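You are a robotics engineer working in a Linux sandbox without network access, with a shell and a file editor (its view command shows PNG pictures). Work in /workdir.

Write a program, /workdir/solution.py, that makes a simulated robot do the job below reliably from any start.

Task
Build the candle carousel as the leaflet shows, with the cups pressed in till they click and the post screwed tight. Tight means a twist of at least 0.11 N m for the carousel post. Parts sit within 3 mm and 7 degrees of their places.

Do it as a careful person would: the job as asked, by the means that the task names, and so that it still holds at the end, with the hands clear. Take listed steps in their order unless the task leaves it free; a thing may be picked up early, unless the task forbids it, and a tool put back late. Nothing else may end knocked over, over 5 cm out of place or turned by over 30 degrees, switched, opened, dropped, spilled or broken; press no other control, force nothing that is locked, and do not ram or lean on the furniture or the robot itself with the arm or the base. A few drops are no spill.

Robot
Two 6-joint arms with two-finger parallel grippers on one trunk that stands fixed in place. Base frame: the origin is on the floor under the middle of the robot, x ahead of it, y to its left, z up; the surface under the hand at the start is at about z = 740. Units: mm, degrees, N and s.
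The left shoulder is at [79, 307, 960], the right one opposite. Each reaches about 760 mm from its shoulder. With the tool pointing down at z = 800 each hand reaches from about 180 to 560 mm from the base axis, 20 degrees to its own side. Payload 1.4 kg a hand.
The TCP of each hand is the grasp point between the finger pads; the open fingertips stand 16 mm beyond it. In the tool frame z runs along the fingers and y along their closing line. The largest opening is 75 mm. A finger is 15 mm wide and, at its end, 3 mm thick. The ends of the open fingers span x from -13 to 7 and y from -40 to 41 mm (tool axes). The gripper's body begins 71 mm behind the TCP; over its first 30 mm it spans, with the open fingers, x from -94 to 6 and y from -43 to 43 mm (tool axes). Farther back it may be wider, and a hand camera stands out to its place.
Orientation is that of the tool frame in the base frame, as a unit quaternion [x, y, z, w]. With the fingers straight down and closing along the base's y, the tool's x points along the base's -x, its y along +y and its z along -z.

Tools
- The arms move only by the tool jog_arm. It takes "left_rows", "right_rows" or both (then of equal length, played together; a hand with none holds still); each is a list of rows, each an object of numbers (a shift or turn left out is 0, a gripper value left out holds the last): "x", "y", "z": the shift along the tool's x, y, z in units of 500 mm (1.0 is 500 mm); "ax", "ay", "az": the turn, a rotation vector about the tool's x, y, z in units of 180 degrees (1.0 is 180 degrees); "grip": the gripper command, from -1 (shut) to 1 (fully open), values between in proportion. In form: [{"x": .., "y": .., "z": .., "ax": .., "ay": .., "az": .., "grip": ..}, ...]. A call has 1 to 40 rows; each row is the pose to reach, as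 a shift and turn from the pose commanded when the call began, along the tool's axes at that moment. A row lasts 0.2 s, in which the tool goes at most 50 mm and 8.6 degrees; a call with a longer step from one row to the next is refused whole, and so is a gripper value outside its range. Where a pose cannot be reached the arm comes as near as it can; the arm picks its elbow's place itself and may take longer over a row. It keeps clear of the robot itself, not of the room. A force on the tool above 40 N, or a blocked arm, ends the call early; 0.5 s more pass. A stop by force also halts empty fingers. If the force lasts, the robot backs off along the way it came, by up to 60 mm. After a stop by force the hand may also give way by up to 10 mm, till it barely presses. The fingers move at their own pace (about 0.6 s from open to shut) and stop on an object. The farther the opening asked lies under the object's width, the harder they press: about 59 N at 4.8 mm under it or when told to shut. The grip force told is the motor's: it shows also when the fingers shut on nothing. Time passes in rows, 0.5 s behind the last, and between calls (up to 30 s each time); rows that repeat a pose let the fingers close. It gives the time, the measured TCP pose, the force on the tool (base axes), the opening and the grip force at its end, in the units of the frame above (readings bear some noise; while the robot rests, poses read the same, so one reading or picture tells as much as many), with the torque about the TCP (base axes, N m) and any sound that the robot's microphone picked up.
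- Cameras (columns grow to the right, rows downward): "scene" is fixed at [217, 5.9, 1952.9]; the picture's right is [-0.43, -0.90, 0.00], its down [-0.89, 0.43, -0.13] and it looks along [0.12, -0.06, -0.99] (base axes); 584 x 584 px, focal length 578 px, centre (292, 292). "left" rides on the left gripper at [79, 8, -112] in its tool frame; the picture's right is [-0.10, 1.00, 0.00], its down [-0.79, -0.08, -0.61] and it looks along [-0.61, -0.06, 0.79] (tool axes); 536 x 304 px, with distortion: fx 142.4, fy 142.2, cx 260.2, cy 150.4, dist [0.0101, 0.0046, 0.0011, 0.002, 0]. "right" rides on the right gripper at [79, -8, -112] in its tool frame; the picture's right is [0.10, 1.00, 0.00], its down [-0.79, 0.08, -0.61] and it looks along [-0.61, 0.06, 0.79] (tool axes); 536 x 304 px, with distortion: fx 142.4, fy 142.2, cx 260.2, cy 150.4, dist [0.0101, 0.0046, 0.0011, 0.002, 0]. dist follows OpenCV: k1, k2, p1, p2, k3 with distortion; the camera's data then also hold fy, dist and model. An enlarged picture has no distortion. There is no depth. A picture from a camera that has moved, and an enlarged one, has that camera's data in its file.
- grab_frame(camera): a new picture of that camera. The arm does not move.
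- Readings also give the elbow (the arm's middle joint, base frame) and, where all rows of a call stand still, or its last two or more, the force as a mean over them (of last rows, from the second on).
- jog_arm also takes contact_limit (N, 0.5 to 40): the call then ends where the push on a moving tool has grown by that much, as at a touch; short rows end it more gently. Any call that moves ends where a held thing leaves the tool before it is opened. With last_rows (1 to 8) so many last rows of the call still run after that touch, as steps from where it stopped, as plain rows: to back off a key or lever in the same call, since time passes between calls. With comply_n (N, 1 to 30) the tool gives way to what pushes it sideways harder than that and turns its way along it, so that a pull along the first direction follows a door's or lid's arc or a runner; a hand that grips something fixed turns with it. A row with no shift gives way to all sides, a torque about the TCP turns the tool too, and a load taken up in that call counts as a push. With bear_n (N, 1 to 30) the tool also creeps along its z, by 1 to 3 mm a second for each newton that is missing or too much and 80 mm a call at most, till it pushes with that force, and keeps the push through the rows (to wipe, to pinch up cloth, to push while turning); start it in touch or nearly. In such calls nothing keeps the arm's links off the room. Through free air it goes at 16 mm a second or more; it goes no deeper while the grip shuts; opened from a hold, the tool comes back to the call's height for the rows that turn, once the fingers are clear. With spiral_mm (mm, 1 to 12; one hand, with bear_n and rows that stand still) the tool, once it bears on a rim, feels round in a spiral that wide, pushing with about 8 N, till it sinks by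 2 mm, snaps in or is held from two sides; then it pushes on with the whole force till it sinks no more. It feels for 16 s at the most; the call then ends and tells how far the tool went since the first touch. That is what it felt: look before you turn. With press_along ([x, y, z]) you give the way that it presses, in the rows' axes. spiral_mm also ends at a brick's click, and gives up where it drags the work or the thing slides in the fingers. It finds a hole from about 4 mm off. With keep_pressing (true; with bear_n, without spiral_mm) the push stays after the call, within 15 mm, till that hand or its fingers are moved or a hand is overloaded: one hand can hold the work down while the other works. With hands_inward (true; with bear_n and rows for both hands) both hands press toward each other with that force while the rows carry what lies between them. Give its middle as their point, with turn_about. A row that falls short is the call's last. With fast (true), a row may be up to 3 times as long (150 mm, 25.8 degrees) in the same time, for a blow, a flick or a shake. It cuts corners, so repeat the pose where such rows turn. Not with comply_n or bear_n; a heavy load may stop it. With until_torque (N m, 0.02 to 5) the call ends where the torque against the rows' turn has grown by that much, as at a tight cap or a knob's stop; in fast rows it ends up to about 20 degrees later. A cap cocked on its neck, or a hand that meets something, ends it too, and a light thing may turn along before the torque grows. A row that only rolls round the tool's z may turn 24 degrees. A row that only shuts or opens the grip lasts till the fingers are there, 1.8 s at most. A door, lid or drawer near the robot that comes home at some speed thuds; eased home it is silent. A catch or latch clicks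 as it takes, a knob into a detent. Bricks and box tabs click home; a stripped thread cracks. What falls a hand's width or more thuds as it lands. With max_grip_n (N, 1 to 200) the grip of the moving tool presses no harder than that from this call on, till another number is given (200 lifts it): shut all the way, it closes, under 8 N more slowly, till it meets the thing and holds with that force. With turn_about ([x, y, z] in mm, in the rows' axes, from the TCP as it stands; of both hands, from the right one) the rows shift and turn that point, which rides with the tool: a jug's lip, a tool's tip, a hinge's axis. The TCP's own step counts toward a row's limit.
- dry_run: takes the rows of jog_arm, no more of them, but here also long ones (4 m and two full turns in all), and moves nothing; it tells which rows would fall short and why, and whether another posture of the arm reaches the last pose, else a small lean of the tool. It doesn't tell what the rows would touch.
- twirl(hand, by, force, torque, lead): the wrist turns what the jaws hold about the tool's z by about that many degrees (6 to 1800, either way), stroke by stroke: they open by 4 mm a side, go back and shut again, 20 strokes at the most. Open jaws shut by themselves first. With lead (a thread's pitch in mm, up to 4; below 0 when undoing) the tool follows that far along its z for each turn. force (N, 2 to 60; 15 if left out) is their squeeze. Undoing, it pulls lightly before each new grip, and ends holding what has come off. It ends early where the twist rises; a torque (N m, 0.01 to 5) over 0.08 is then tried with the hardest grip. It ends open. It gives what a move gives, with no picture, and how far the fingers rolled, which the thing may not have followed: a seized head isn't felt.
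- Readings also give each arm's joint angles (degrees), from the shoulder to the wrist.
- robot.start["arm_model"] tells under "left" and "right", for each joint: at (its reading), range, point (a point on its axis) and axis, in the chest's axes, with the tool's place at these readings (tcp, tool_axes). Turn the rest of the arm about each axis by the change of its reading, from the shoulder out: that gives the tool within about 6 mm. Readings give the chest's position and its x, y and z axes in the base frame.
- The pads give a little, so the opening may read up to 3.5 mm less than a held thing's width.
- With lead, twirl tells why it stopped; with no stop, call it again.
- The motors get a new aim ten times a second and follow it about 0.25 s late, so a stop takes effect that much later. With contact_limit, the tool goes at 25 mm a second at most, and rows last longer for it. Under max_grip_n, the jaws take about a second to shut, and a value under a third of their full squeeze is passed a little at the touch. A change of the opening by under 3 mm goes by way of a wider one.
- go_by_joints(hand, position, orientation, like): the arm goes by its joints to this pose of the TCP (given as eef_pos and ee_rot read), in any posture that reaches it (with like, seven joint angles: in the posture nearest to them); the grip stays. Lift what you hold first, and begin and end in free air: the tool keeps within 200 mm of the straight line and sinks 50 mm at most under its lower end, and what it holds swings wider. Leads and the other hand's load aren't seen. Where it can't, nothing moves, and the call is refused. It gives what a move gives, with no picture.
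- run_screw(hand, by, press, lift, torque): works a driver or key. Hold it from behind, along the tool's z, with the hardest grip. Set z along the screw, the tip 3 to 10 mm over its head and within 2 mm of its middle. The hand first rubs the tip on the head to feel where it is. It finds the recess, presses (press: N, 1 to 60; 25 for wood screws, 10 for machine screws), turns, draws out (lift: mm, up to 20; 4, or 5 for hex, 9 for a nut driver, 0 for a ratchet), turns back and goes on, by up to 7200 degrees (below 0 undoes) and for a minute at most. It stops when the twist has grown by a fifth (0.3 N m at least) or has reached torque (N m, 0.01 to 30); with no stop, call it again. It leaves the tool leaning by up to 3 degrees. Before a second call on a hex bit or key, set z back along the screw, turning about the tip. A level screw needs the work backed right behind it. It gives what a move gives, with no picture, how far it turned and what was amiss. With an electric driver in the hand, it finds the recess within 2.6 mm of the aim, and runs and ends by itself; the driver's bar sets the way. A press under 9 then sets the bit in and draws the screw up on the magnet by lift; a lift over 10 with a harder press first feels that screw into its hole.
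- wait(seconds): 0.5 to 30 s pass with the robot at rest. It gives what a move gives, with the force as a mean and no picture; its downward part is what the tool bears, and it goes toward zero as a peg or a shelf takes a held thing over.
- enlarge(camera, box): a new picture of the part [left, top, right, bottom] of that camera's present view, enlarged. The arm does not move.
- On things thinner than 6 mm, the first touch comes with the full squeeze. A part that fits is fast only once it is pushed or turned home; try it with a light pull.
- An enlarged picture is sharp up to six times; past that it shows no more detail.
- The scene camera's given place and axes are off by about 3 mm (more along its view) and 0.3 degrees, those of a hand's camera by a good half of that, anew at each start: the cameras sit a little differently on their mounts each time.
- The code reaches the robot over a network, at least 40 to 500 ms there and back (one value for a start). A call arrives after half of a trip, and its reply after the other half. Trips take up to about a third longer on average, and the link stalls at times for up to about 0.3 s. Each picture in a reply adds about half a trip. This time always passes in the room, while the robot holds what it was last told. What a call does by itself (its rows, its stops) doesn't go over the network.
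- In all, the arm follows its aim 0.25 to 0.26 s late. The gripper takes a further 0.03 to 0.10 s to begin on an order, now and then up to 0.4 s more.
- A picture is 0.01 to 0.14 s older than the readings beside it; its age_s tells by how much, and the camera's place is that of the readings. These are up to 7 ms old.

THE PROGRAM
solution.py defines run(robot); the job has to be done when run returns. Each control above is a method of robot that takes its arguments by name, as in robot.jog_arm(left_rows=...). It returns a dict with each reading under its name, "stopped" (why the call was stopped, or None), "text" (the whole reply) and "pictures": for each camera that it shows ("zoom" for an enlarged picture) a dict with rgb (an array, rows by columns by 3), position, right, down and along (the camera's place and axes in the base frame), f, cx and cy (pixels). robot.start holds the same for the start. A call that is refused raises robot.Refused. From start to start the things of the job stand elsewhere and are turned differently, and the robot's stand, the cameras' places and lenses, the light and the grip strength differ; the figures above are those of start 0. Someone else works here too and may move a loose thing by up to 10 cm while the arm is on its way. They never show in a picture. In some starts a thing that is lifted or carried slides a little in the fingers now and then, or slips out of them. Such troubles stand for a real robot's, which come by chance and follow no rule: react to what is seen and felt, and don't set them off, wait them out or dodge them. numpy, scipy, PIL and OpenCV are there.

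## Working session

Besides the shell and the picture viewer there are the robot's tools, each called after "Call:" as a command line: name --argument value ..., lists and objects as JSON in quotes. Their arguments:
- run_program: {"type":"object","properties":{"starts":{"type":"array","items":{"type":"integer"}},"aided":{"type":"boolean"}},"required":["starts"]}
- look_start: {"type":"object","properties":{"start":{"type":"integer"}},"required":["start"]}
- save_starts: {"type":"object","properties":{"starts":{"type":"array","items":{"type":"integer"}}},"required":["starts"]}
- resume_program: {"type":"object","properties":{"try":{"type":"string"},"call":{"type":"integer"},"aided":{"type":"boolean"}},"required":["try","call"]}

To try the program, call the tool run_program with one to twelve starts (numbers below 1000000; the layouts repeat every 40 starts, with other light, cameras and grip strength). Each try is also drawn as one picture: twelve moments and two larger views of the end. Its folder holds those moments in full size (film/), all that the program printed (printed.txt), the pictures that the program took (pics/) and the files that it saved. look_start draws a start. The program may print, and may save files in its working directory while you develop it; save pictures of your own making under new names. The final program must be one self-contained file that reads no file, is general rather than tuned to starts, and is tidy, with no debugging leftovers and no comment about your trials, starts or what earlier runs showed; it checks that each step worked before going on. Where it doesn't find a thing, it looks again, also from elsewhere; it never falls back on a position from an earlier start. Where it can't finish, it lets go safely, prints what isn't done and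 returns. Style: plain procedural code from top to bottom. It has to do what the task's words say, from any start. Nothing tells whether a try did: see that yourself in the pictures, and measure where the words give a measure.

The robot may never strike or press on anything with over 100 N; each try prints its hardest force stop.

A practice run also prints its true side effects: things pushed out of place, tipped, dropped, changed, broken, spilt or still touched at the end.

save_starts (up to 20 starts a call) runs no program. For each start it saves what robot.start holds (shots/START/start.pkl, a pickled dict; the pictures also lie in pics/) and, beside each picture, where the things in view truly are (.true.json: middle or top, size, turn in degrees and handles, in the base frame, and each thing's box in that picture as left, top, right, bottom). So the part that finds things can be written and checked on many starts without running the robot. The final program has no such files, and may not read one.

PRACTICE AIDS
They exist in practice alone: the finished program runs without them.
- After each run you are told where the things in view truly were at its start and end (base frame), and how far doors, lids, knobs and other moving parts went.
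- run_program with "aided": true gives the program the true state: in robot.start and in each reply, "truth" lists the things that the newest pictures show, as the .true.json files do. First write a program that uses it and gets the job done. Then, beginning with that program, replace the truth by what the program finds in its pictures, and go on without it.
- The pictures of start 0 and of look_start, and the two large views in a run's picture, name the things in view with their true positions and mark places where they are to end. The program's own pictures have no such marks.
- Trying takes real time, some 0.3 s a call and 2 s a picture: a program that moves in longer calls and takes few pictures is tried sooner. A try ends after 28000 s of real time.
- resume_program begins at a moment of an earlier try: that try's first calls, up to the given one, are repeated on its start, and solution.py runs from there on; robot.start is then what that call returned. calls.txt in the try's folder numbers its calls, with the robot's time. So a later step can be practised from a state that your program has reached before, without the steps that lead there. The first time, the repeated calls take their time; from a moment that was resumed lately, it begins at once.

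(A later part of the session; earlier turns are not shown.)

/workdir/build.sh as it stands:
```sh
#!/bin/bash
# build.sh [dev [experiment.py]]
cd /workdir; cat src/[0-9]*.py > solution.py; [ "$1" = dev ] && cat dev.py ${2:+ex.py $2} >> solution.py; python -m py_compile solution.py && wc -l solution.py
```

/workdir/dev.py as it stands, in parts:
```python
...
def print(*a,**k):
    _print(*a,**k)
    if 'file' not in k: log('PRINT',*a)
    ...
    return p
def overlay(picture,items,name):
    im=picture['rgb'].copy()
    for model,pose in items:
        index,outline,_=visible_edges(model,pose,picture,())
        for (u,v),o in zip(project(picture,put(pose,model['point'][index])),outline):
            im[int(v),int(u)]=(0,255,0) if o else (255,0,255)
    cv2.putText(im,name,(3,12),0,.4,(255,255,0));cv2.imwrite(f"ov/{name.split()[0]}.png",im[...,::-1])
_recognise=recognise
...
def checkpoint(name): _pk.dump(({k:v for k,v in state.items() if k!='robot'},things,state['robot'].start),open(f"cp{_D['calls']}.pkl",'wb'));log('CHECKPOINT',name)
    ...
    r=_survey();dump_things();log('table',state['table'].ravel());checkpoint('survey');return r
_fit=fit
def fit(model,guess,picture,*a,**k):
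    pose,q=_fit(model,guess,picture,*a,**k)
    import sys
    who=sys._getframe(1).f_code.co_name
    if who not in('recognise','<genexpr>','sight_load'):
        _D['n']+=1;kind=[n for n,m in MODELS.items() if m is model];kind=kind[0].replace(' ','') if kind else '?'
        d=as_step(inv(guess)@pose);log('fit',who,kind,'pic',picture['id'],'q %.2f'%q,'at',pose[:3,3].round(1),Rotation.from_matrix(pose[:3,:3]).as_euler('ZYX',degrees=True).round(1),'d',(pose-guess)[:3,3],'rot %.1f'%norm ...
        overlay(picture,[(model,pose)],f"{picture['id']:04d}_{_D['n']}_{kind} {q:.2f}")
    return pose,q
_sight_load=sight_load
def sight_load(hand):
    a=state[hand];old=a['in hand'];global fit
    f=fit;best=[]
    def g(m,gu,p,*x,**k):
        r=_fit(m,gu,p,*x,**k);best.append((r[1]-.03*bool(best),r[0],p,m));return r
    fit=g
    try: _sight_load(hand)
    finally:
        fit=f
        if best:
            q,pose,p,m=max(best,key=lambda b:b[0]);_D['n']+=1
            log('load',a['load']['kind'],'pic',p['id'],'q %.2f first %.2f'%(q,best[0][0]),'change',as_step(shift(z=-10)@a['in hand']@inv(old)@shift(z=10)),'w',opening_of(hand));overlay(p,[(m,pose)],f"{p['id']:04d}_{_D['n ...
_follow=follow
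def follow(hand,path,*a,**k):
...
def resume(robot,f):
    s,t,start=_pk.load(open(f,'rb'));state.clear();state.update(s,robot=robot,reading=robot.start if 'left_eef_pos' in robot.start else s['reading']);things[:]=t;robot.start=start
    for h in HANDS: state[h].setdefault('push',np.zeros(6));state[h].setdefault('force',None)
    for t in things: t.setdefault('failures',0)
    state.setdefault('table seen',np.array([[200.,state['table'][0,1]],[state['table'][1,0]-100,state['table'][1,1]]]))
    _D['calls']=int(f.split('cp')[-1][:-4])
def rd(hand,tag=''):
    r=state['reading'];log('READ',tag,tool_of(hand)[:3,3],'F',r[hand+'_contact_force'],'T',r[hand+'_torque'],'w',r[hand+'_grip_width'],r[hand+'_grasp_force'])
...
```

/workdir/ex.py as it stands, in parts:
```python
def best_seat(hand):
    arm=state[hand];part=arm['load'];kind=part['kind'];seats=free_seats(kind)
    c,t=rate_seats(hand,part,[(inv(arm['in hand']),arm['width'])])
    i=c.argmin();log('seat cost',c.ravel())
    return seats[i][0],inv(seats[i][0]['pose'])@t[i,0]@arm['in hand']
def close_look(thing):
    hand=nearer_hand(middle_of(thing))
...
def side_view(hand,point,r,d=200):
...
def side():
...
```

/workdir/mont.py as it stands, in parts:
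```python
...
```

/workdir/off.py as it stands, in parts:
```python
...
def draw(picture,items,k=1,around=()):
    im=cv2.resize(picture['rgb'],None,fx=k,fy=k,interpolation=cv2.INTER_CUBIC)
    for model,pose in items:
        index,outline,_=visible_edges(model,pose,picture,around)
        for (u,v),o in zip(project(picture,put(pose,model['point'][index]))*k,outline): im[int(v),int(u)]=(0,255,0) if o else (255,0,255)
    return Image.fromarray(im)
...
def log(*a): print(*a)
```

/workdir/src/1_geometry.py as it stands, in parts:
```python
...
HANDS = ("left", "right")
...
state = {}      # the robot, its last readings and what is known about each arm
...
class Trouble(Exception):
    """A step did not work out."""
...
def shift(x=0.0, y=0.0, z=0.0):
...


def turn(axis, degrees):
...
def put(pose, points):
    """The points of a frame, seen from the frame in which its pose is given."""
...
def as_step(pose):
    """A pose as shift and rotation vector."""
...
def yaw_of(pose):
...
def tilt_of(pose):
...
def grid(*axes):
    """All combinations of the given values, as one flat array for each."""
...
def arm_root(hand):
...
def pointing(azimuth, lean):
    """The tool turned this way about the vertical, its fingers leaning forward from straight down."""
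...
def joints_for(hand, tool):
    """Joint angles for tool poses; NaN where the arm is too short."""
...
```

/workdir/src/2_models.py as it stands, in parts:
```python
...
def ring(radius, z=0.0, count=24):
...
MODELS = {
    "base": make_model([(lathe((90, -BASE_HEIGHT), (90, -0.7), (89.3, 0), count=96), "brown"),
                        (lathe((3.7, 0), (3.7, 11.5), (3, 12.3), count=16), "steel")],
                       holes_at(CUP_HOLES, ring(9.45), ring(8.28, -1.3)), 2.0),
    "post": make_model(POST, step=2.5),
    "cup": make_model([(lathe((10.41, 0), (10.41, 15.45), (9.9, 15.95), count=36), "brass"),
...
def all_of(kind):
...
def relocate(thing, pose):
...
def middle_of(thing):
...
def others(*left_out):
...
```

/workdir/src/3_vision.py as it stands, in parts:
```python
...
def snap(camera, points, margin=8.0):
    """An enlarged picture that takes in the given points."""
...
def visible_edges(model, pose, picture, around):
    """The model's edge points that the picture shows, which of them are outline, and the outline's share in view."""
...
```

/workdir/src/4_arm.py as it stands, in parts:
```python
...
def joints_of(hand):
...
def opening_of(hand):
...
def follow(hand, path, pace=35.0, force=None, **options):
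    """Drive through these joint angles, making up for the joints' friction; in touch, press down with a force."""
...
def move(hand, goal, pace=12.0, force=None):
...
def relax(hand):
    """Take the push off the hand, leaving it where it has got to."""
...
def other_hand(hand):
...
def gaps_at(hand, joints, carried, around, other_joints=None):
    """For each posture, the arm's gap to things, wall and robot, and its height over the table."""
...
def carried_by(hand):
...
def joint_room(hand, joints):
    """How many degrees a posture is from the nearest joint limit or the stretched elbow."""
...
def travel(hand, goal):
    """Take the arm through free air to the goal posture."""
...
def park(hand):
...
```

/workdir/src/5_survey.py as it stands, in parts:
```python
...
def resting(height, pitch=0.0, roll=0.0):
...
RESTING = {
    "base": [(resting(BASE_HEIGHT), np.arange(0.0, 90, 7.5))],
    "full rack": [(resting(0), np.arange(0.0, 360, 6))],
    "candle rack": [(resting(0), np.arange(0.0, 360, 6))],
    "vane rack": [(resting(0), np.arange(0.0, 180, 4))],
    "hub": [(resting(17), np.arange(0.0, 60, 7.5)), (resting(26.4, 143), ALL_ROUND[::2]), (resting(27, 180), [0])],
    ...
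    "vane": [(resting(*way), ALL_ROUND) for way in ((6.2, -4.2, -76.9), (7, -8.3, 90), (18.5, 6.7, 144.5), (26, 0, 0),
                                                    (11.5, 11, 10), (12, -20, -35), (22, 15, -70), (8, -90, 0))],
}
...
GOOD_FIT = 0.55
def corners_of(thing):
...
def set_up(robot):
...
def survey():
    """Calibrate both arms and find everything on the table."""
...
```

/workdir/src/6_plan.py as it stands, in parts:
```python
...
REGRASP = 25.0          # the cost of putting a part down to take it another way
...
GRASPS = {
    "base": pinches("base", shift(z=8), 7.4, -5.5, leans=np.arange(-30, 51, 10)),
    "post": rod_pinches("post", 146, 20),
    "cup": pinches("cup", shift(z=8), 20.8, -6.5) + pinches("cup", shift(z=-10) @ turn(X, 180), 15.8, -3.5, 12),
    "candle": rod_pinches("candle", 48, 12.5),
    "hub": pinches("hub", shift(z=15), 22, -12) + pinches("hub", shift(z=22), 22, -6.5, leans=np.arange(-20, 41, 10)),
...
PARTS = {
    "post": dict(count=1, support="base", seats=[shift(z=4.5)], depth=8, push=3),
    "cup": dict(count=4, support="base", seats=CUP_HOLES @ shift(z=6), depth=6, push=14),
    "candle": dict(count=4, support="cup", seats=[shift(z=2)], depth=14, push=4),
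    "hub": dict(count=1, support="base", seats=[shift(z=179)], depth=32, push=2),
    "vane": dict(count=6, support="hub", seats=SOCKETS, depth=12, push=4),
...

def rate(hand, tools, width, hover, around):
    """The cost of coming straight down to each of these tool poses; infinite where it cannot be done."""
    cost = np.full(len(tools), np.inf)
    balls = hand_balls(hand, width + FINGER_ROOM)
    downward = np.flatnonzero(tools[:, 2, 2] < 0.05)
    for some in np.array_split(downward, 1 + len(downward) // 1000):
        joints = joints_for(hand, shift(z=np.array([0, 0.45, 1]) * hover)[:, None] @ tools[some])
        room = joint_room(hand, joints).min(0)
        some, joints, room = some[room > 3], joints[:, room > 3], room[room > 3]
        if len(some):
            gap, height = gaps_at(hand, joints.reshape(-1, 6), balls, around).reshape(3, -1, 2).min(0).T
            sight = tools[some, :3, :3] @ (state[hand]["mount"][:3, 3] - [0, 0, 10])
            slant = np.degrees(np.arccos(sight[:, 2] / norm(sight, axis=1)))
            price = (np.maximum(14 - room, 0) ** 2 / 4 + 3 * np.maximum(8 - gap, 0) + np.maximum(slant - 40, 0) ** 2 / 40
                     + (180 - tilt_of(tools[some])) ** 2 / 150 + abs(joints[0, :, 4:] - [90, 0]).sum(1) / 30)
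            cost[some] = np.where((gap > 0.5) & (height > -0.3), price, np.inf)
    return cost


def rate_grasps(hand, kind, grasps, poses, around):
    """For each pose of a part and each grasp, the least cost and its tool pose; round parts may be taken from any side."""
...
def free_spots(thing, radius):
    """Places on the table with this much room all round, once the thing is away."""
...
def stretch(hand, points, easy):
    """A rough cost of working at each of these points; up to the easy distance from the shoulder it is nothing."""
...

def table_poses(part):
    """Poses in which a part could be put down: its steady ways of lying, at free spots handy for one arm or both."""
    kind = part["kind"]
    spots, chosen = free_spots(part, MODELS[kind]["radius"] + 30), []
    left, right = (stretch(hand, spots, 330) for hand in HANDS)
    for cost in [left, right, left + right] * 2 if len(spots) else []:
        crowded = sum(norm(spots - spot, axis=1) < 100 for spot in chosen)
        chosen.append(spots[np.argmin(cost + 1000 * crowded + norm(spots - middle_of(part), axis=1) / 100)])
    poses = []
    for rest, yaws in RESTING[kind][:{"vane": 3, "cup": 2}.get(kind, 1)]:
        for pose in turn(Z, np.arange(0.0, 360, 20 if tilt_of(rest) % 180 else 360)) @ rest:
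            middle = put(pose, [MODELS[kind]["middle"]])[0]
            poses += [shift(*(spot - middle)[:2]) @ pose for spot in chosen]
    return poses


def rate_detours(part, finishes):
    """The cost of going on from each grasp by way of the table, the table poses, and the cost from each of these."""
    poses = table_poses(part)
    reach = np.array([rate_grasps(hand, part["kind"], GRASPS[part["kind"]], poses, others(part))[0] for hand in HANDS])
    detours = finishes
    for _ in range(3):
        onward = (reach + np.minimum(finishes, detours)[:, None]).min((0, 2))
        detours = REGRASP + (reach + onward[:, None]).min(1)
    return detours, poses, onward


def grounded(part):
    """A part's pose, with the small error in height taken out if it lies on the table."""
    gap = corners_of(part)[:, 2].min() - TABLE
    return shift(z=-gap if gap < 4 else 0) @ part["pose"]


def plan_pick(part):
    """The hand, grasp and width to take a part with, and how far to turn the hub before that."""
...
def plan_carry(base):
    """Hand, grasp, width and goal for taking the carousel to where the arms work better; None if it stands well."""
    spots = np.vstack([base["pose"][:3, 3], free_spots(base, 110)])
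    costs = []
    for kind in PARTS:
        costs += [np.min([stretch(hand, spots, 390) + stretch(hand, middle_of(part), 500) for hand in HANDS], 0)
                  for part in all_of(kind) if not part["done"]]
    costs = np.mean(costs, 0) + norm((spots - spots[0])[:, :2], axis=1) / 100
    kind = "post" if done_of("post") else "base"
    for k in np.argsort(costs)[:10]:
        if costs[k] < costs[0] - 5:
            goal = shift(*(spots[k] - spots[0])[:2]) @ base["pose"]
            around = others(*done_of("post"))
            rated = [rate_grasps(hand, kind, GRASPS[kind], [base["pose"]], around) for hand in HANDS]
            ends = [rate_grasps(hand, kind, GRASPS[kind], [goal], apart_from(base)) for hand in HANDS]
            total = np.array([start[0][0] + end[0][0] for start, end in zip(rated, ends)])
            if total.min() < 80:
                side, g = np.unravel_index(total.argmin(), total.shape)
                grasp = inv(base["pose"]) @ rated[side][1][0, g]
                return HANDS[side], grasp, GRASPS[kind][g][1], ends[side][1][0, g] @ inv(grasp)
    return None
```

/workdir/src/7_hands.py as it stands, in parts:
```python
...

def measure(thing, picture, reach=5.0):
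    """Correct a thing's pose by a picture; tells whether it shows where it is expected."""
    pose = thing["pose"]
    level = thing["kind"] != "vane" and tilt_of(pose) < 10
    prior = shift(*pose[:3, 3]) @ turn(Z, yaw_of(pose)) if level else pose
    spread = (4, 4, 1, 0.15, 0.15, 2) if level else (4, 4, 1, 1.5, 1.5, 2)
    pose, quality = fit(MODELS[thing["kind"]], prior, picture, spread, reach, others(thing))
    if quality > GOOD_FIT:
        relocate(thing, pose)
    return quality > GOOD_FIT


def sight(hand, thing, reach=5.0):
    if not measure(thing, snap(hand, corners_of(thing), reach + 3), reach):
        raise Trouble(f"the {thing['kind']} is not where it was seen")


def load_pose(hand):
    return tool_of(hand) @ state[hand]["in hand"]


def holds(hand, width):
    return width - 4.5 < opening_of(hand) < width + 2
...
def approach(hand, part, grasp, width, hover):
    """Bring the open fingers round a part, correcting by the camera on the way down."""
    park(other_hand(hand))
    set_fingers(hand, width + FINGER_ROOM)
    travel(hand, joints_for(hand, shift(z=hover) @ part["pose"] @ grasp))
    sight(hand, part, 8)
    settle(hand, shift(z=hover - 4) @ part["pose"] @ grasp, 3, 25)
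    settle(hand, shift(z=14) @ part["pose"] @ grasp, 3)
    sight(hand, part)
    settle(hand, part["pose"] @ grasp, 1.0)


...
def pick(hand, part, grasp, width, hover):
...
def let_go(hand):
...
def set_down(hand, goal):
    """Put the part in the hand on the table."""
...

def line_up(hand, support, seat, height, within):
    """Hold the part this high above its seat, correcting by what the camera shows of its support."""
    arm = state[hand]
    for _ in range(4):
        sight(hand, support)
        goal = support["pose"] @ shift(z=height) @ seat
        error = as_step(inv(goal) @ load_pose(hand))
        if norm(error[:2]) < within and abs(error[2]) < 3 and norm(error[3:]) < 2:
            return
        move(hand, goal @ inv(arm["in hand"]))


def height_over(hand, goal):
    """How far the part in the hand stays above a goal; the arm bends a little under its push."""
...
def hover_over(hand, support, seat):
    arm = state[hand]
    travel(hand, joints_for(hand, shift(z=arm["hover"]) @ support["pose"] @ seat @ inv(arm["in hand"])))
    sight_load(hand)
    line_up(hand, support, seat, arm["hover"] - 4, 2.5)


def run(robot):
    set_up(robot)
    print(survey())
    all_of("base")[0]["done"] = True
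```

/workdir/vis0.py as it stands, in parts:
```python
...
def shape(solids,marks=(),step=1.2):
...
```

```bash
cd /workdir && python - <<'EOF'
p='src/5_survey.py';s=open(p).read()
s=s.replace("(22, 15, -70), (8, -90, 0))]","(22, 15, -70), (7, -8.3, -90))]")
open(p,'w').write(s)
p='src/6_plan.py';s=open(p).read()
a=s.index('def table_poses');b=s.index('def grounded')
s=s[:a]+'''def table_poses(part):
    """Poses for putting a part down, by way of lying, at free spots that are handy for one arm or both."""
    kind = part["kind"]
    spots, chosen = free_spots(part, MODELS[kind]["radius"] + 30), []
    if not len(spots):
        raise Trouble("there is no room on the table")
    left, right = (stretch(hand, spots, 330) for hand in HANDS)
    common = norm(spots - middle_of(part), axis=1) / 100 + crowding(spots, all_of("base")[0]["pose"][:3, 3])
    for cost in [left, right, left + right] * 2:
        chosen.append(spots[np.argmin(cost + common + 1000 * sum(norm(spots - spot, axis=1) < 100 for spot in chosen))])
    poses = turn(Z, np.arange(0.0, 360, 20 if kind == "vane" else 360)) @ np.array(PUT_DOWN[kind])[:, None]
    middles = put(poses, [MODELS[kind]["middle"]])
    poses = shift(*np.moveaxis((np.array(chosen) - middles)[..., :2], -1, 0)) @ poses[:, :, None]
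    return poses.reshape(len(poses), -1, 4, 4)


def rate_detours(part, finishes):
    """The cost of going on from each grasp by way of the table, the table poses, and the cost from each of these."""
    kind, poses = part["kind"], table_poses(part)
    reach = np.array([rate_grasps(hand, kind, GRASPS[kind], poses.reshape(-1, 4, 4), others(part))[0] for hand in HANDS])
    detours = finishes
    for _ in range(4):
        onward = (reach + np.minimum(finishes, detours)[:, None]).min((0, 2)).reshape(poses.shape[:2])
        if kind == "vane":
            onward[-1] = onward[0] + 10
        detours = REGRASP + (reach + onward.reshape(-1, 1)).min(1)
    return detours, poses.reshape(-1, 4, 4), onward.ravel()


'''+s[b:]
s=s.replace('''def rate(hand, tools''','''# The ways in which parts are put on the table; a vane let go in the last way topples into the first.
PUT_DOWN = {"post": [resting(0)], "cup": [resting(12), resting(16, 180)], "candle": [resting(0)], "hub": [resting(17)],
            "vane": [rest for rest, _ in RESTING["vane"][:3]] + [resting(12, 0, -25)]}


def rate(hand, tools''').replace('''}


# The ways in which''','''}
# The ways in which''')
s=s.replace('''def table_poses''','''def crowding(spots, point):
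    """A rough cost of having the carousel and a loose part this close together."""
    return np.maximum(190 - norm((spots - point)[:, :2], axis=1), 0) ** 2 / 100


def table_poses''')
s=s.replace('''    costs = np.mean(costs, 0) + norm((spots - spots[0])[:, :2], axis=1) / 100
''','''    costs = np.mean(costs, 0) + norm((spots - spots[0])[:, :2], axis=1) / 100
    costs += sum(crowding(spots, middle_of(vane)) for vane in all_of("vane")) / 2
''')
open(p,'w').write(s)
p='src/7_hands.py';s=open(p).read()
s=s[:s.index('def run(robot)')].rstrip()+'\n'
open(p,'w').write(s)
EOF
cat > src/8_job.py <<'EOF'


def run(robot):
    set_up(robot)
    print(survey())
    all_of("base")[0]["done"] = True
EOF
cat > e9.py <<'EOF'
def test_insert(hand,forces,r=30,view='right'):
    arm=state[hand];part=arm['load'];spec=PARTS[part['kind']]
    support,seat=best_seat(hand);hover_over(hand,support,seat)
    line_up(hand,support,seat,spec['depth']+7,.8);goal=support['pose']@seat
    if view: side_view(view,goal[:3,3]+[0,0,spec['depth']],r,160)
    checkpoint('over')
    move(hand,goal@inv(arm['in hand']),3.,0.);rd(hand,'down %.1f'%height_over(hand,goal))
    if view: side()
    for f in forces:
        follow(hand,[],force=f);rd(hand,'f%d h %.1f'%(f,height_over(hand,goal)))
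    if view: side()
    relax(hand);rd(hand,'relaxed %.1f'%height_over(hand,goal));let_go(hand)
    if view: side()
    part.update(done=True,on=support);relocate(part,goal);sight(hand,support);sight(hand,part,6);log('RESULT',as_step(inv(support['pose']@seat)@part['pose']));checkpoint(part['kind'])
def experiment(robot):
    resume(robot,'/workdir/runs/027_start8/cp331.pkl')
    base=all_of('base')[0];post=all_of('post')[0];post.update(done=True,on=base)
    cup=min(all_of('cup'),key=lambda c:norm(c['pose'][:2,3]-[488,40]));cup.update(done=True,on=base)
    hand,grasp,width,goal=plan_carry(base);log('carry',hand,goal[:3,3],yaw_of(goal))
    pick(hand,base,grasp,width,62);rd(hand,'lifted');set_down(hand,goal);sight(hand,base,8);checkpoint('carried')
    candle=all_of('candle')[-1]
    hand,grasp,width,_=plan_pick(candle);pick(hand,candle,grasp,width,45)
    test_insert(hand,(2,4,8))
EOF
./build.sh dev e9.py; python /tmp/p6.py 4 14 17 | sed 's/plan vane //; s/best pick.*turn/turn/'
```

```text
1603 solution.py
START 4 [407. -97.] ('right', array([380.,  20.]))
   then ('right', array([380., -80.]))
  d 289 yaw -137 right 92 pick 3 onward 77 finish inf turn 0 tilts 5 77
  d 304 yaw 106 no way was found to take the vane to its place
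  d 451 yaw 160 right 52 pick 12 onward 40 finish 40 turn 0.0 tilts 22 55
  d 433 yaw -94 right 41 pick 2 onward 77 finish inf turn 0 tilts 5 77
  d 447 yaw 77 right 52 pick 10 onward 40 finish 40 turn 0.0 tilts 22 55
START 14 [414.  33.] ('left', array([320.,   0.]))
   then None
  d 569 yaw 119 no way was found to take the vane to its place
  d 379 yaw -169 right 10 pick 2 onward 76 finish 166 turn 0 tilts 5 75
  d 588 yaw -35 right 15 pick 30 onward 105 finish inf turn 0 tilts 36 112
  d 581 yaw -95 right 14 pick 28 onward 92 finish inf turn 0 tilts 28 105
  d 331 yaw -33 right 5 pick 13 onward 50 finish 50 turn 0.0 tilts 40 38
  d 442 yaw -98 right 11 pick 1 onward 75 finish 200 turn 0 tilts 7 82
START 17 [594.  56.] ('left', array([540., 200.]))
   then None
  d 527 yaw 144 left 52 pick 12 onward 48 finish 48 turn -15.0 tilts 22 55
  d 518 yaw 122 right 51 pick 7 onward 88 finish inf turn 0 tilts 15 62
  d 589 yaw 75 right 53 pick 20 onward 98 finish inf turn 0 tilts 30 48
  d 583 yaw -90 right 14 pick 41 onward 100 finish inf turn 0 tilts 28 105
  d 531 yaw -113 right 93 pick 9 onward 95 finish inf turn 0 tilts 20 78
  d 355 yaw -73 right 10 pick 0 onward 84 finish 166 turn 0 tilts 5 75
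```

Call:
resume_program --try "027_start8" --call 331

```text
start 8: the program ran to its end; ended at 733 s after 57 calls; force stops 0; side effects: none; picture: runs/028_start8/film.png
truly, at the start (base frame, mm): carousel base middle [448.0, -1.0, 756.0], turned -89.0 degrees; small red candle middle [488.0, 333.0, 788.0], turned -92.0 degrees; small red candle middle [486.0, 293.0, 788.0], turned -92.0 degrees; small red candle middle [484.0, 253.0, 788.0], turned -92.0 degrees; small red candle middle [482.0, 213.0, 788.0], turned -92.0 degrees; rotor hub middle [269.0, -196.0, 762.0], turned 163.0 degrees; rotor vane middle [352.0, -408.0, 750.0], turned -64.0 degrees; rotor vane middle [440.0, -196.0, 763.0], turned -160.0 degrees; rotor vane middle [563.0, -145.0, 750.0], turned -43.0 degrees; rotor vane middle [539.0, -334.0, 750.0], turned -127.0 degrees; rotor vane middle [551.0, -410.0, 750.0], turned -4.0 degrees; rotor vane middle [280.0, -77.0, 750.0], turned 67.0 degrees; candle cup middle [388.0, 279.0, 754.0], turned -83.0 degrees; candle cup middle [376.0, 140.0, 754.0], turned 111.0 degrees; candle cup middle [429.0, 482.0, 754.0], turned 28.0 degrees; candle cup middle [576.0, 258.0, 754.0], turned 88.0 degrees
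truly, at the end (base frame, mm): carousel base middle [319.0, 78.0, 756.0], turned -58.0 degrees; small red candle middle [487.0, 333.0, 788.0], turned -93.0 degrees; small red candle middle [486.0, 293.0, 788.0], turned -93.0 degrees; small red candle middle [484.0, 253.0, 788.0], turned -93.0 degrees; small red candle middle [333.0, 139.0, 807.0], turned -58.0 degrees; rotor hub middle [269.0, -196.0, 762.0], turned 163.0 degrees; rotor vane middle [352.0, -408.0, 750.0], turned -64.0 degrees; rotor vane middle [440.0, -196.0, 763.0], turned -160.0 degrees; rotor vane middle [563.0, -145.0, 750.0], turned -43.0 degrees; rotor vane middle [539.0, -334.0, 750.0], turned -127.0 degrees; rotor vane middle [551.0, -410.0, 750.0], turned -4.0 degrees; rotor vane middle [280.0, -77.0, 750.0], turned 67.0 degrees; candle cup middle [388.0, 279.0, 754.0], turned -83.0 degrees; candle cup middle [333.0, 139.0, 768.0], turned 172.0 degrees; candle cup middle [429.0, 482.0, 754.0], turned 28.0 degrees; candle cup middle [576.0, 258.0, 754.0], turned 88.0 degrees
```

```bash
cd /workdir && cat runs/028_start8/dev.txt | cut -c1-200; ls runs/028_start8/ov/*.png; python mont.py /tmp/m.png 3 1 $(ls runs/028_start8/ov/*.png | head -30 | awk 'NR%2==1') $(ls runs/028_start8/pics/*zoom.png | tail -5 | head -3)
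```

```text
[331] carry right [320.    80.   761.07] 76.1854681122578
[335] fit measure base pic 335 q 0.93 at [447.1  -5.4 760.3] [46.1  0.1  0.1] d [ 1.81 -1.03 -0.8 ] rot 0.2
[338] fit measure base pic 338 q 0.93 at [447.9  -6.6 760.8] [45.8 -0.   0.1] d [ 0.77 -1.14  0.55] rot 0.3
[342] load base pic 342 q 0.91 first 0.91 change [ 0.33 -0.14  1.36 -0.19 -0.01 -0.55] w 18.9
[342] READ lifted [439.58 -12.98 961.85] F [-1.9, -1.7, -6.6] T [0.04, -0.07, -0.01] w 18.9 51.2
[344] load base pic 344 q 0.91 first 0.91 change [ 0.2   0.22 -0.1   0.04 -0.07 -0.08] w 18.9
[350] fit measure base pic 350 q 0.91 at [317.7  76.4 761.1] [76.4 -0.1  0.2] d [-0.79 -1.48  0.01] rot 0.3
[350] CHECKPOINT carried
[350] plan candle left 5 pick 0 onward 1 finish 1 best pick 0 best finish 1 turn 0.0 tilts 0 0
[354] fit measure candle pic 354 q 0.97 at [476.7 210.6 746.8] [-92.9   0.   -0. ] d [-0.54 -2.16  0.94] rot 0.0
[357] fit measure candle pic 357 q 0.96 at [476.2 209.9 746.6] [-92.9   0.   -0. ] d [-0.48 -0.7  -0.12] rot 0.0
[361] load candle pic 361 q 0.97 first 0.97 change [-0.77  0.13 -0.   -0.25  0.    0.02] w 11.2
[361] seat cost [1.39]
[363] load candle pic 363 q 0.97 first 0.97 change [ 0.3  -0.01 -0.41  0.01 -0.19 -0.02] w 11.2
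[364] fit measure cup pic 364 q 0.74 at [326.6 133.6 765. ] [61.2  0.   0. ] d [-5.79 -3.52 -1.48] rot 0.1
[366] fit measure cup pic 366 q 0.68 at [326.7 133.5 764.6] [61.4  0.  -0. ] d [ 0.14 -0.14 -0.35] rot 0.2
[367] fit measure cup pic 367 q 0.67 at [326.8 133.5 764.6] [61.4  0.  -0. ] d [ 0.06 -0.01 -0.07] rot 0.1
[369] fit measure cup pic 369 q 0.62 at [326.8 133.5 764.4] [61.5  0.  -0. ] d [ 0.06 -0.03 -0.15] rot 0.1
[371] fit measure cup pic 371 q 0.62 at [327.3 134.6 764.5] [61.5  0.  -0. ] d [0.53 1.17 0.13] rot 0.1
[373] fit measure cup pic 373 q 0.63 at [326.9 134.4 764.7] [61.5  0.  -0. ] d [-0.41 -0.26  0.13] rot 0.1
[375] side view elev 4.000000000000008
[376] CHECKPOINT over
[377] READ down 0.8 [325.56 134.7  824.51] F [0.4, -0.2, 0.0] T [0.01, 0.02, -0.03] w 11.2 51.5
[379] READ f2 h -0.6 [325.97 135.09 822.76] F [-0.6, -0.8, 0.8] T [-0.01, 0.03, 0.0] w 11.2 50.7
[380] READ f4 h -1.3 [325.9  135.18 821.68] F [0.3, 1.0, 4.6] T [0.05, -0.06, -0.02] w 11.2 50.8
[381] READ f8 h -0.6 [326.14 134.72 821.57] F [-0.1, 0.5, 8.1] T [-0.02, -0.05, 0.02] w 11.2 51.0
[383] READ relaxed -1.4 [325.63 134.93 822.3 ] F [-0.9, -0.3, 1.1] T [0.02, 0.0, 0.01] w 11.2 50.8
[387] fit measure cup pic 387 q 0.85 at [327.1 134.6 764.8] [61.5  0.  -0. ] d [0.16 0.25 0.17] rot 0.1
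[388] fit measure candle pic 388 q 0.97 at [326.8 135.  766.6] [-58.5  -0.1  -0. ] d [-0.26  0.4  -0.18] rot 0.1
[388] RESULT [-0.48 -0.02 -0.18 -0.01 -0.03  0.04]
[388] CHECKPOINT candle
[388] END real 145 s cpu 10 s
runs/028_start8/ov/0335_1_base.png
runs/028_start8/ov/0338_2_base.png
runs/028_start8/ov/0342_3_load.png
runs/028_start8/ov/0344_4_load.png
runs/028_start8/ov/0350_5_base.png
runs/028_start8/ov/0354_6_candle.png
runs/028_start8/ov/0357_7_candle.png
runs/028_start8/ov/0361_8_load.png
runs/028_start8/ov/0363_9_load.png
runs/028_start8/ov/0364_10_cup.png
runs/028_start8/ov/0366_11_cup.png
runs/028_start8/ov/0367_12_cup.png
runs/028_start8/ov/0369_13_cup.png
runs/028_start8/ov/0371_14_cup.png
runs/028_start8/ov/0373_15_cup.png
runs/028_start8/ov/0387_16_cup.png
runs/028_start8/ov/0388_17_candle.png
```

View /tmp/m.png

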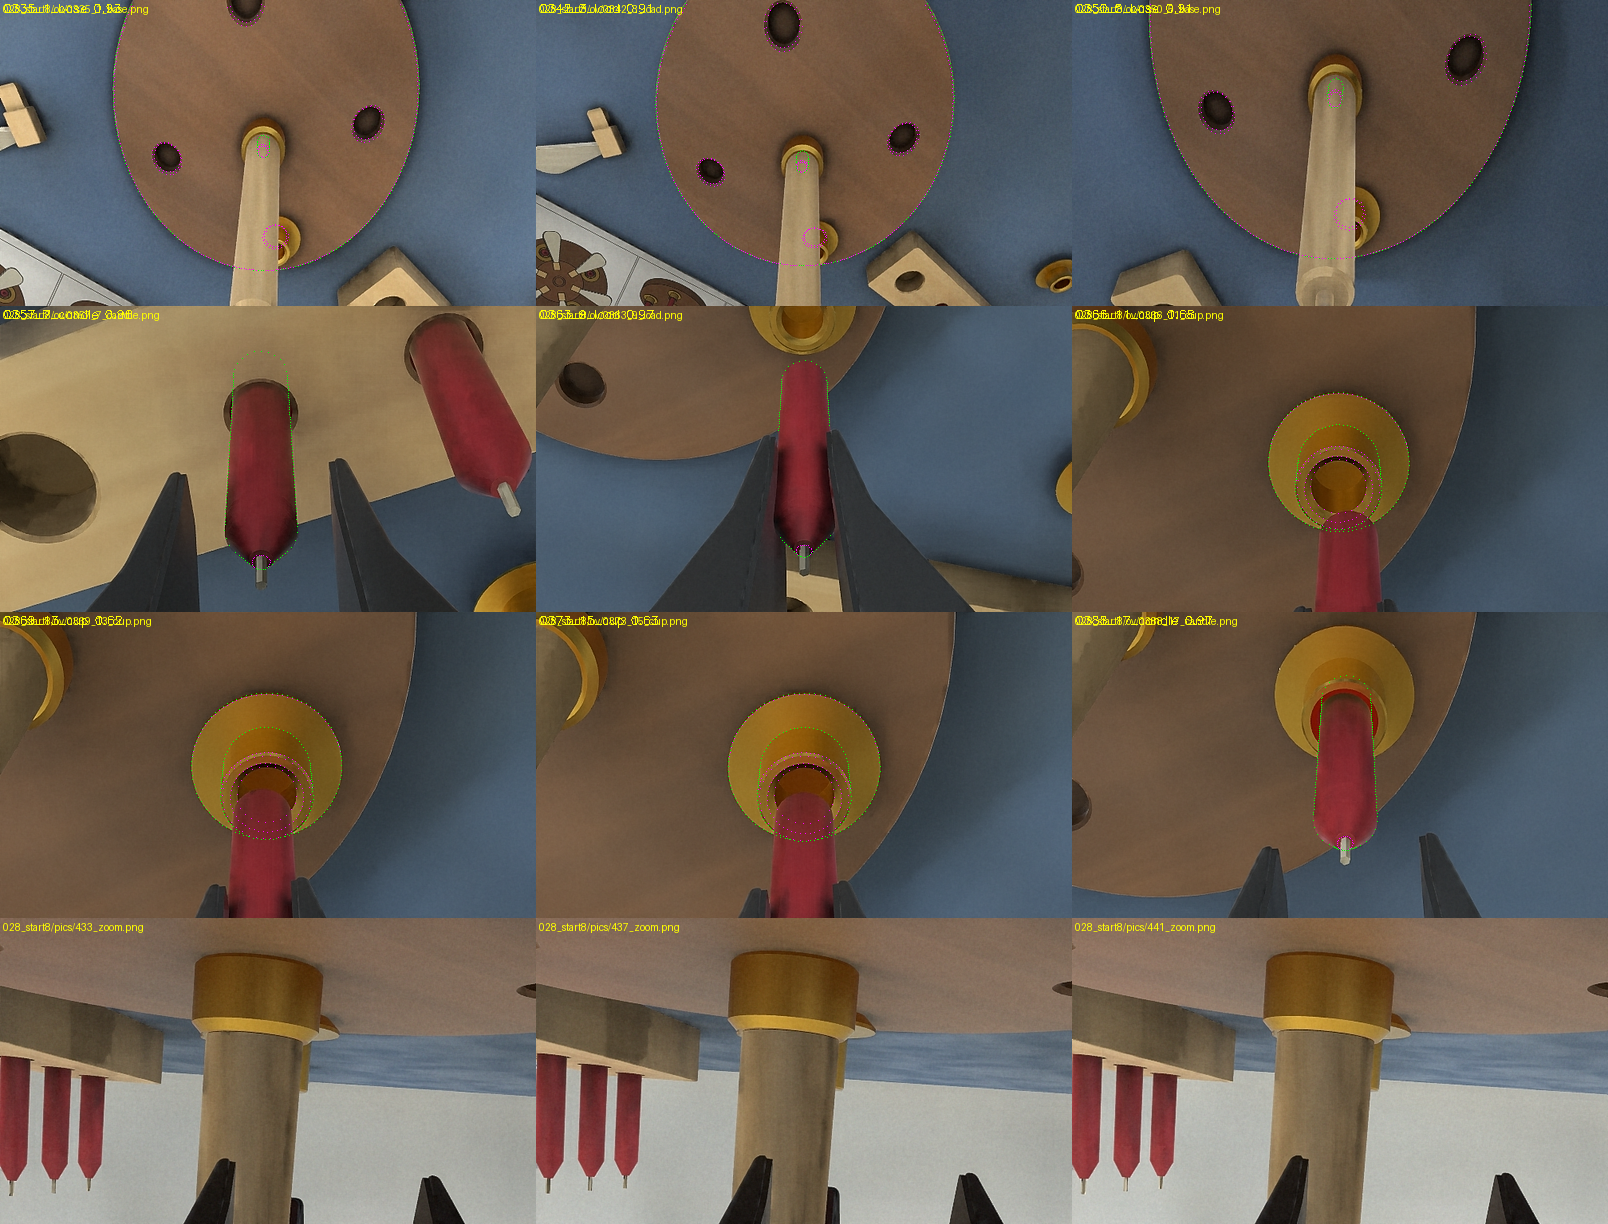

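```bash
cd /workdir && python - <<'EOF'
p='src/7_hands.py';s=open(p).read()
a=s.index('def measure');b=s.index('def load_pose')
s=s[:a]+'''def measure(thing, picture, reach=5.0):
    """Correct a thing's pose by a picture; tells whether it shows where it is expected."""
    pose = thing["pose"]
    level = thing["kind"] != "vane" and tilt_of(pose) < 10
    prior = shift(*pose[:3, 3]) @ turn(Z, yaw_of(pose)) if level else pose
    spread = (4, 4, 1, 0.15, 0.15, 2) if level else (4, 4, 1, 1.5, 1.5, 2)
    guesses = [prior] + (list(shift(*ring(reach - 3, count=6).T) @ prior) if reach > 5 else [])
    pose, quality = max((fit(MODELS[thing["kind"]], guess, picture, spread, 5, others(thing)) for guess in guesses),
                        key=lambda result: result[1])
    if quality > GOOD_FIT:
        relocate(thing, pose)
    return quality > GOOD_FIT


def sight(hand, thing, reach=5.0):
    if state[hand]["load"]:
        relocate(state[hand]["load"], load_pose(hand))
    if not measure(thing, snap(hand, corners_of(thing), reach + 3), reach):
        raise Trouble(f"the {thing['kind']} is not where it was seen")


'''+s[b:]
s=s.replace('sight(hand, part, 8)','sight(hand, part, 10)')
s=s.replace('''def line_up(hand, support, seat, height, within):''','''def line_up(hand, support, seat, height, within, reach=5.0):''').replace('''        sight(hand, support)
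        goal = support["pose"] @ shift(z=height) @ seat''','''        sight(hand, support, reach)
        goal = support["pose"] @ shift(z=height) @ seat''').replace('''arm["hover"] - 4, 2.5)''','''arm["hover"] - 4, 2.5, 10)''')
open(p,'w').write(s)
s=open('dev.py').read()
a=s.index('_fit=fit');b=s.index('_follow=follow')
s=s[:a]+'''_fit=fit
def _watch(f,*a,**k):
    global fit
    best=[]
    def g(m,gu,p,*x,**kk):
        r=_fit(m,gu,p,*x,**kk);best.append((r[1],r[0],p,m));return r
    fit=g
    try: return f(*a,**k),best,None
    except Trouble as e: return None,best,e
    finally: fit=_fit
_measure=measure
def measure(thing,picture,*a,**k):
    old=thing['pose'];r,best,e=_watch(_measure,thing,picture,*a,**k);q,pose,p,m=max(best,key=lambda b:b[0]);_D['n']+=1;kind=thing['kind'].replace(' ','')
    log('see',kind,'q %.2f'%q,'at',pose[:3,3].round(1),Rotation.from_matrix(pose[:3,:3]).as_euler('ZYX',degrees=True).round(1),'d',(pose-old)[:3,3].round(1),'rot %.1f'%norm(as_step(inv(old)@pose)[3:]))
    overlay(p,[(m,pose)],f"{p['id']:04d}_{_D['n']}_{kind} {q:.2f}",others(thing));return r
_sight_load=sight_load
def sight_load(hand):
    a=state[hand];old=a['in hand'];r,best,e=_watch(_sight_load,hand)
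    if best:
        q,pose,p,m=max([best[0]]+[(b[0]-.03,*b[1:]) for b in best[1:]],key=lambda b:b[0]);_D['n']+=1
        log('load',a['load']['kind'],'q %.2f first %.2f'%(q,best[0][0]),'change',as_step(shift(z=-10)@a['in hand']@inv(old)@shift(z=10)).round(1),'w',opening_of(hand));overlay(p,[(m,pose)],f"{p['id']:04d}_{_D['n']}_load {q:.2f}")
    if e: raise e
'''+s[b:]
s=s.replace("def overlay(picture,items,name):","def overlay(picture,items,name,around=()):").replace("visible_edges(model,pose,picture,())","visible_edges(model,pose,picture,around)")
s=s.replace("cv2.putText(im,name,(3,12),0,.4,(255,255,0))","cv2.putText(im,name,(3,im.shape[0]-6),0,.5,(255,255,0))")
open('dev.py','w').write(s)
s=open('e9.py').read()
open('ex.py','a').write(s[:s.index('def experiment')])
EOF
cat > e10.py <<'EOF'
def experiment(robot):
    resume(robot,'/workdir/runs/028_start8/cp388.pkl')
    base=all_of('base')[0];hub=all_of('hub')[0]
    close_look(hub)
    hand,grasp,width,_=plan_pick(hub);pick(hand,hub,grasp,width,55)
    support,seat=best_seat(hand);arm=state[hand]
    travel(hand,joints_for(hand,shift(z=110)@support['pose']@seat@inv(arm['in hand'])));relocate(hub,load_pose(hand))
    o=other_hand(hand);point=put(hub['pose'],[(0,0,-17)])[0]
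    bearing=np.degrees(np.arctan2(*(point-arm_root(o)[:3,3])[1::-1]))
    sw,ti,off,far=grid(np.arange(-60,61,15),np.arange(60,130,6),(10,17,24),(1,1.2,1.5))
    tools=pointing(bearing+sw,ti);sg=(tools@turn(Y,-off))[:,:3,2]
    tools[:,:3,3]=point-sg*(190*far)[:,None]-put(tools,[state[o]['mount'][:3,3]])[:,0]
    j=joints_for(o,tools);u=np.flatnonzero(joint_room(o,j)>5)
    g=gaps_at(o,j[u],carried_by(o),things,joints_of(hand));u=u[np.all(g>[15,25],1)]
    b=u[np.argmin(-sg[u,2]*100+40*far[u]+.2*abs(sw[u]))];travel(o,j[b]);log('elev',np.degrees(np.arcsin(-sg[b,2])))
    snap(o,corners_of(hub),5);checkpoint('under');park(o)
    test_insert(hand,(1,2,4),60,o)
EOF
./build.sh dev e10.py
```

```text
1614 solution.py
```

Call:
resume_program --try "028_start8" --call 388

```text
start 8: the program ran to its end; ended at 813 s after 46 calls; force stops 0; side effects: none; picture: runs/029_start8/film.png
truly, at the start (base frame, mm): carousel base middle [448.0, -1.0, 756.0], turned -89.0 degrees; small red candle middle [488.0, 333.0, 788.0], turned -92.0 degrees; small red candle middle [486.0, 293.0, 788.0], turned -92.0 degrees; small red candle middle [484.0, 253.0, 788.0], turned -92.0 degrees; small red candle middle [482.0, 213.0, 788.0], turned -92.0 degrees; rotor hub middle [269.0, -196.0, 762.0], turned 163.0 degrees; rotor vane middle [352.0, -408.0, 750.0], turned -64.0 degrees; rotor vane middle [440.0, -196.0, 763.0], turned -160.0 degrees; rotor vane middle [563.0, -145.0, 750.0], turned -43.0 degrees; rotor vane middle [539.0, -334.0, 750.0], turned -127.0 degrees; rotor vane middle [551.0, -410.0, 750.0], turned -4.0 degrees; rotor vane middle [280.0, -77.0, 750.0], turned 67.0 degrees; candle cup middle [388.0, 279.0, 754.0], turned -83.0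 degrees; candle cup middle [376.0, 140.0, 754.0], turned 111.0 degrees; candle cup middle [429.0, 482.0, 754.0], turned 28.0 degrees; candle cup middle [576.0, 258.0, 754.0], turned 88.0 degrees
truly, at the end (base frame, mm): carousel base middle [319.0, 78.0, 756.0], turned -58.0 degrees; small red candle middle [487.0, 333.0, 788.0], turned -93.0 degrees; small red candle middle [486.0, 293.0, 788.0], turned -93.0 degrees; small red candle middle [484.0, 253.0, 788.0], turned -93.0 degrees; small red candle middle [333.0, 139.0, 807.0], turned -58.0 degrees; rotor hub middle [319.0, 78.0, 946.0], turned -178.0 degrees; rotor vane middle [352.0, -408.0, 750.0], turned -64.0 degrees; rotor vane middle [440.0, -196.0, 763.0], turned -160.0 degrees; rotor vane middle [563.0, -145.0, 750.0], turned -43.0 degrees; rotor vane middle [539.0, -334.0, 750.0], turned -127.0 degrees; rotor vane middle [551.0, -410.0, 750.0], turned -4.0 degrees; rotor vane middle [280.0, -77.0, 750.0], turned 67.0 degrees; candle cup middle [388.0, 279.0, 754.0], turned -83.0 degrees; candle cup middle [333.0, 139.0, 768.0], turned 172.0 degrees; candle cup middle [429.0, 482.0, 754.0], turned 28.0 degrees; candle cup middle [576.0, 258.0, 754.0], turned 88.0 degrees
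```

```bash
cd /workdir && cat runs/029_start8/dev.txt | cut -c1-200; python mont.py /tmp/m.png 3 1 $(ls runs/029_start8/pics/*zoom.png | tail -16 | awk 'NR==2||NR==5||NR==6||NR==9||NR>=11')
```

```text
[391] recognise hub pic 391 [ 261. -203.  763.] q 0.94 (array([ 258.1, -201.9,  760.9]), array([43.,  0.,  0.])) t67
[391] plan hub left 20 pick 6 onward 6 finish 6 best pick 0 best finish 6 turn 0.0 tilts 20 20
[395] see hub q 0.83 at [ 264.4 -204.9  762.6] [43.2  0.5 -0.3] d [ 6.3 -3.1  6.7] rot 0.9
[398] see hub q 0.86 at [ 264.1 -204.5  762.5] [43.2  0.6 -0.3] d [-0.3  0.4 -0.1] rot 0.1
[404] load hub q 0.97 first 0.97 change [-0.5  0.1  1.2  0.1 -0.5 -0.5] w 20.2
[404] seat cost [5.97]
[406] elev -29.999999999999996
[407] CHECKPOINT under
[408] seat cost [5.97]
[410] load hub q 0.93 first 0.93 change [-0.  -0.  -0.  -0.  -0.   0.1] w 20.2
[411] see base q 0.90 at [316.8  72.9 759.5] [76.9  0.   0.1] d [-0.9 -3.5 -1.6] rot 0.6
[413] see base q 0.92 at [317.   73.1 759.2] [77.   0.   0.2] d [ 0.1  0.2 -0.3] rot 0.1
[414] see base q 0.90 at [317.   73.1 759.2] [76.9  0.   0.1] d [0. 0. 0.] rot 0.1
[416] see base q 0.91 at [317.8  74.1 759.3] [77.1  0.1  0.2] d [0.8 1.  0.1] rot 0.2
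[418] see base q 0.91 at [317.2  73.6 759. ] [77.1  0.   0.2] d [-0.7 -0.4 -0.3] rot 0.1
[420] see base q 0.89 at [317.1  73.  759.2] [77.1  0.1  0.1] d [-0.1 -0.6  0.2] rot 0.0
[421] side view elev -8.000000000000009
[422] CHECKPOINT over
[423] READ down 1.0 [313.08  76.66 972.31] F [0.5, -0.5, 1.5] T [0.01, -0.01, 0.03] w 20.2 50.4
[425] READ f1 h 1.6 [312.94  76.68 972.66] F [0.7, -1.2, 1.7] T [0.02, 0.01, 0.01] w 20.2 51.3
[426] READ f2 h 1.8 [312.75  76.45 972.66] F [0.0, 0.0, 1.5] T [0.0, 0.0, -0.07] w 20.2 50.8
[427] READ f4 h 1.8 [312.59  76.99 972.27] F [1.4, -0.1, 4.6] T [-0.02, 0.0, -0.01] w 20.2 50.8
[429] READ relaxed 1.2 [312.15  76.59 972.5 ] F [2.7, -2.8, 1.7] T [0.02, 0.04, 0.01] w 20.2 51.3
[433] see base q 0.93 at [316.4  73.  759. ] [77.2  0.1  0.1] d [-0.7 -0.1 -0.2] rot 0.1
[434] see hub q 0.90 at [316.7  74.3 939.2] [61.9  0.2  0. ] d [-0.1  1.2  1.1] rot 0.3
[434] RESULT [ 0.98  0.61  1.15 -0.06  0.08 -0.28]
[434] CHECKPOINT hub
[434] END real 133 s cpu 7 s
```

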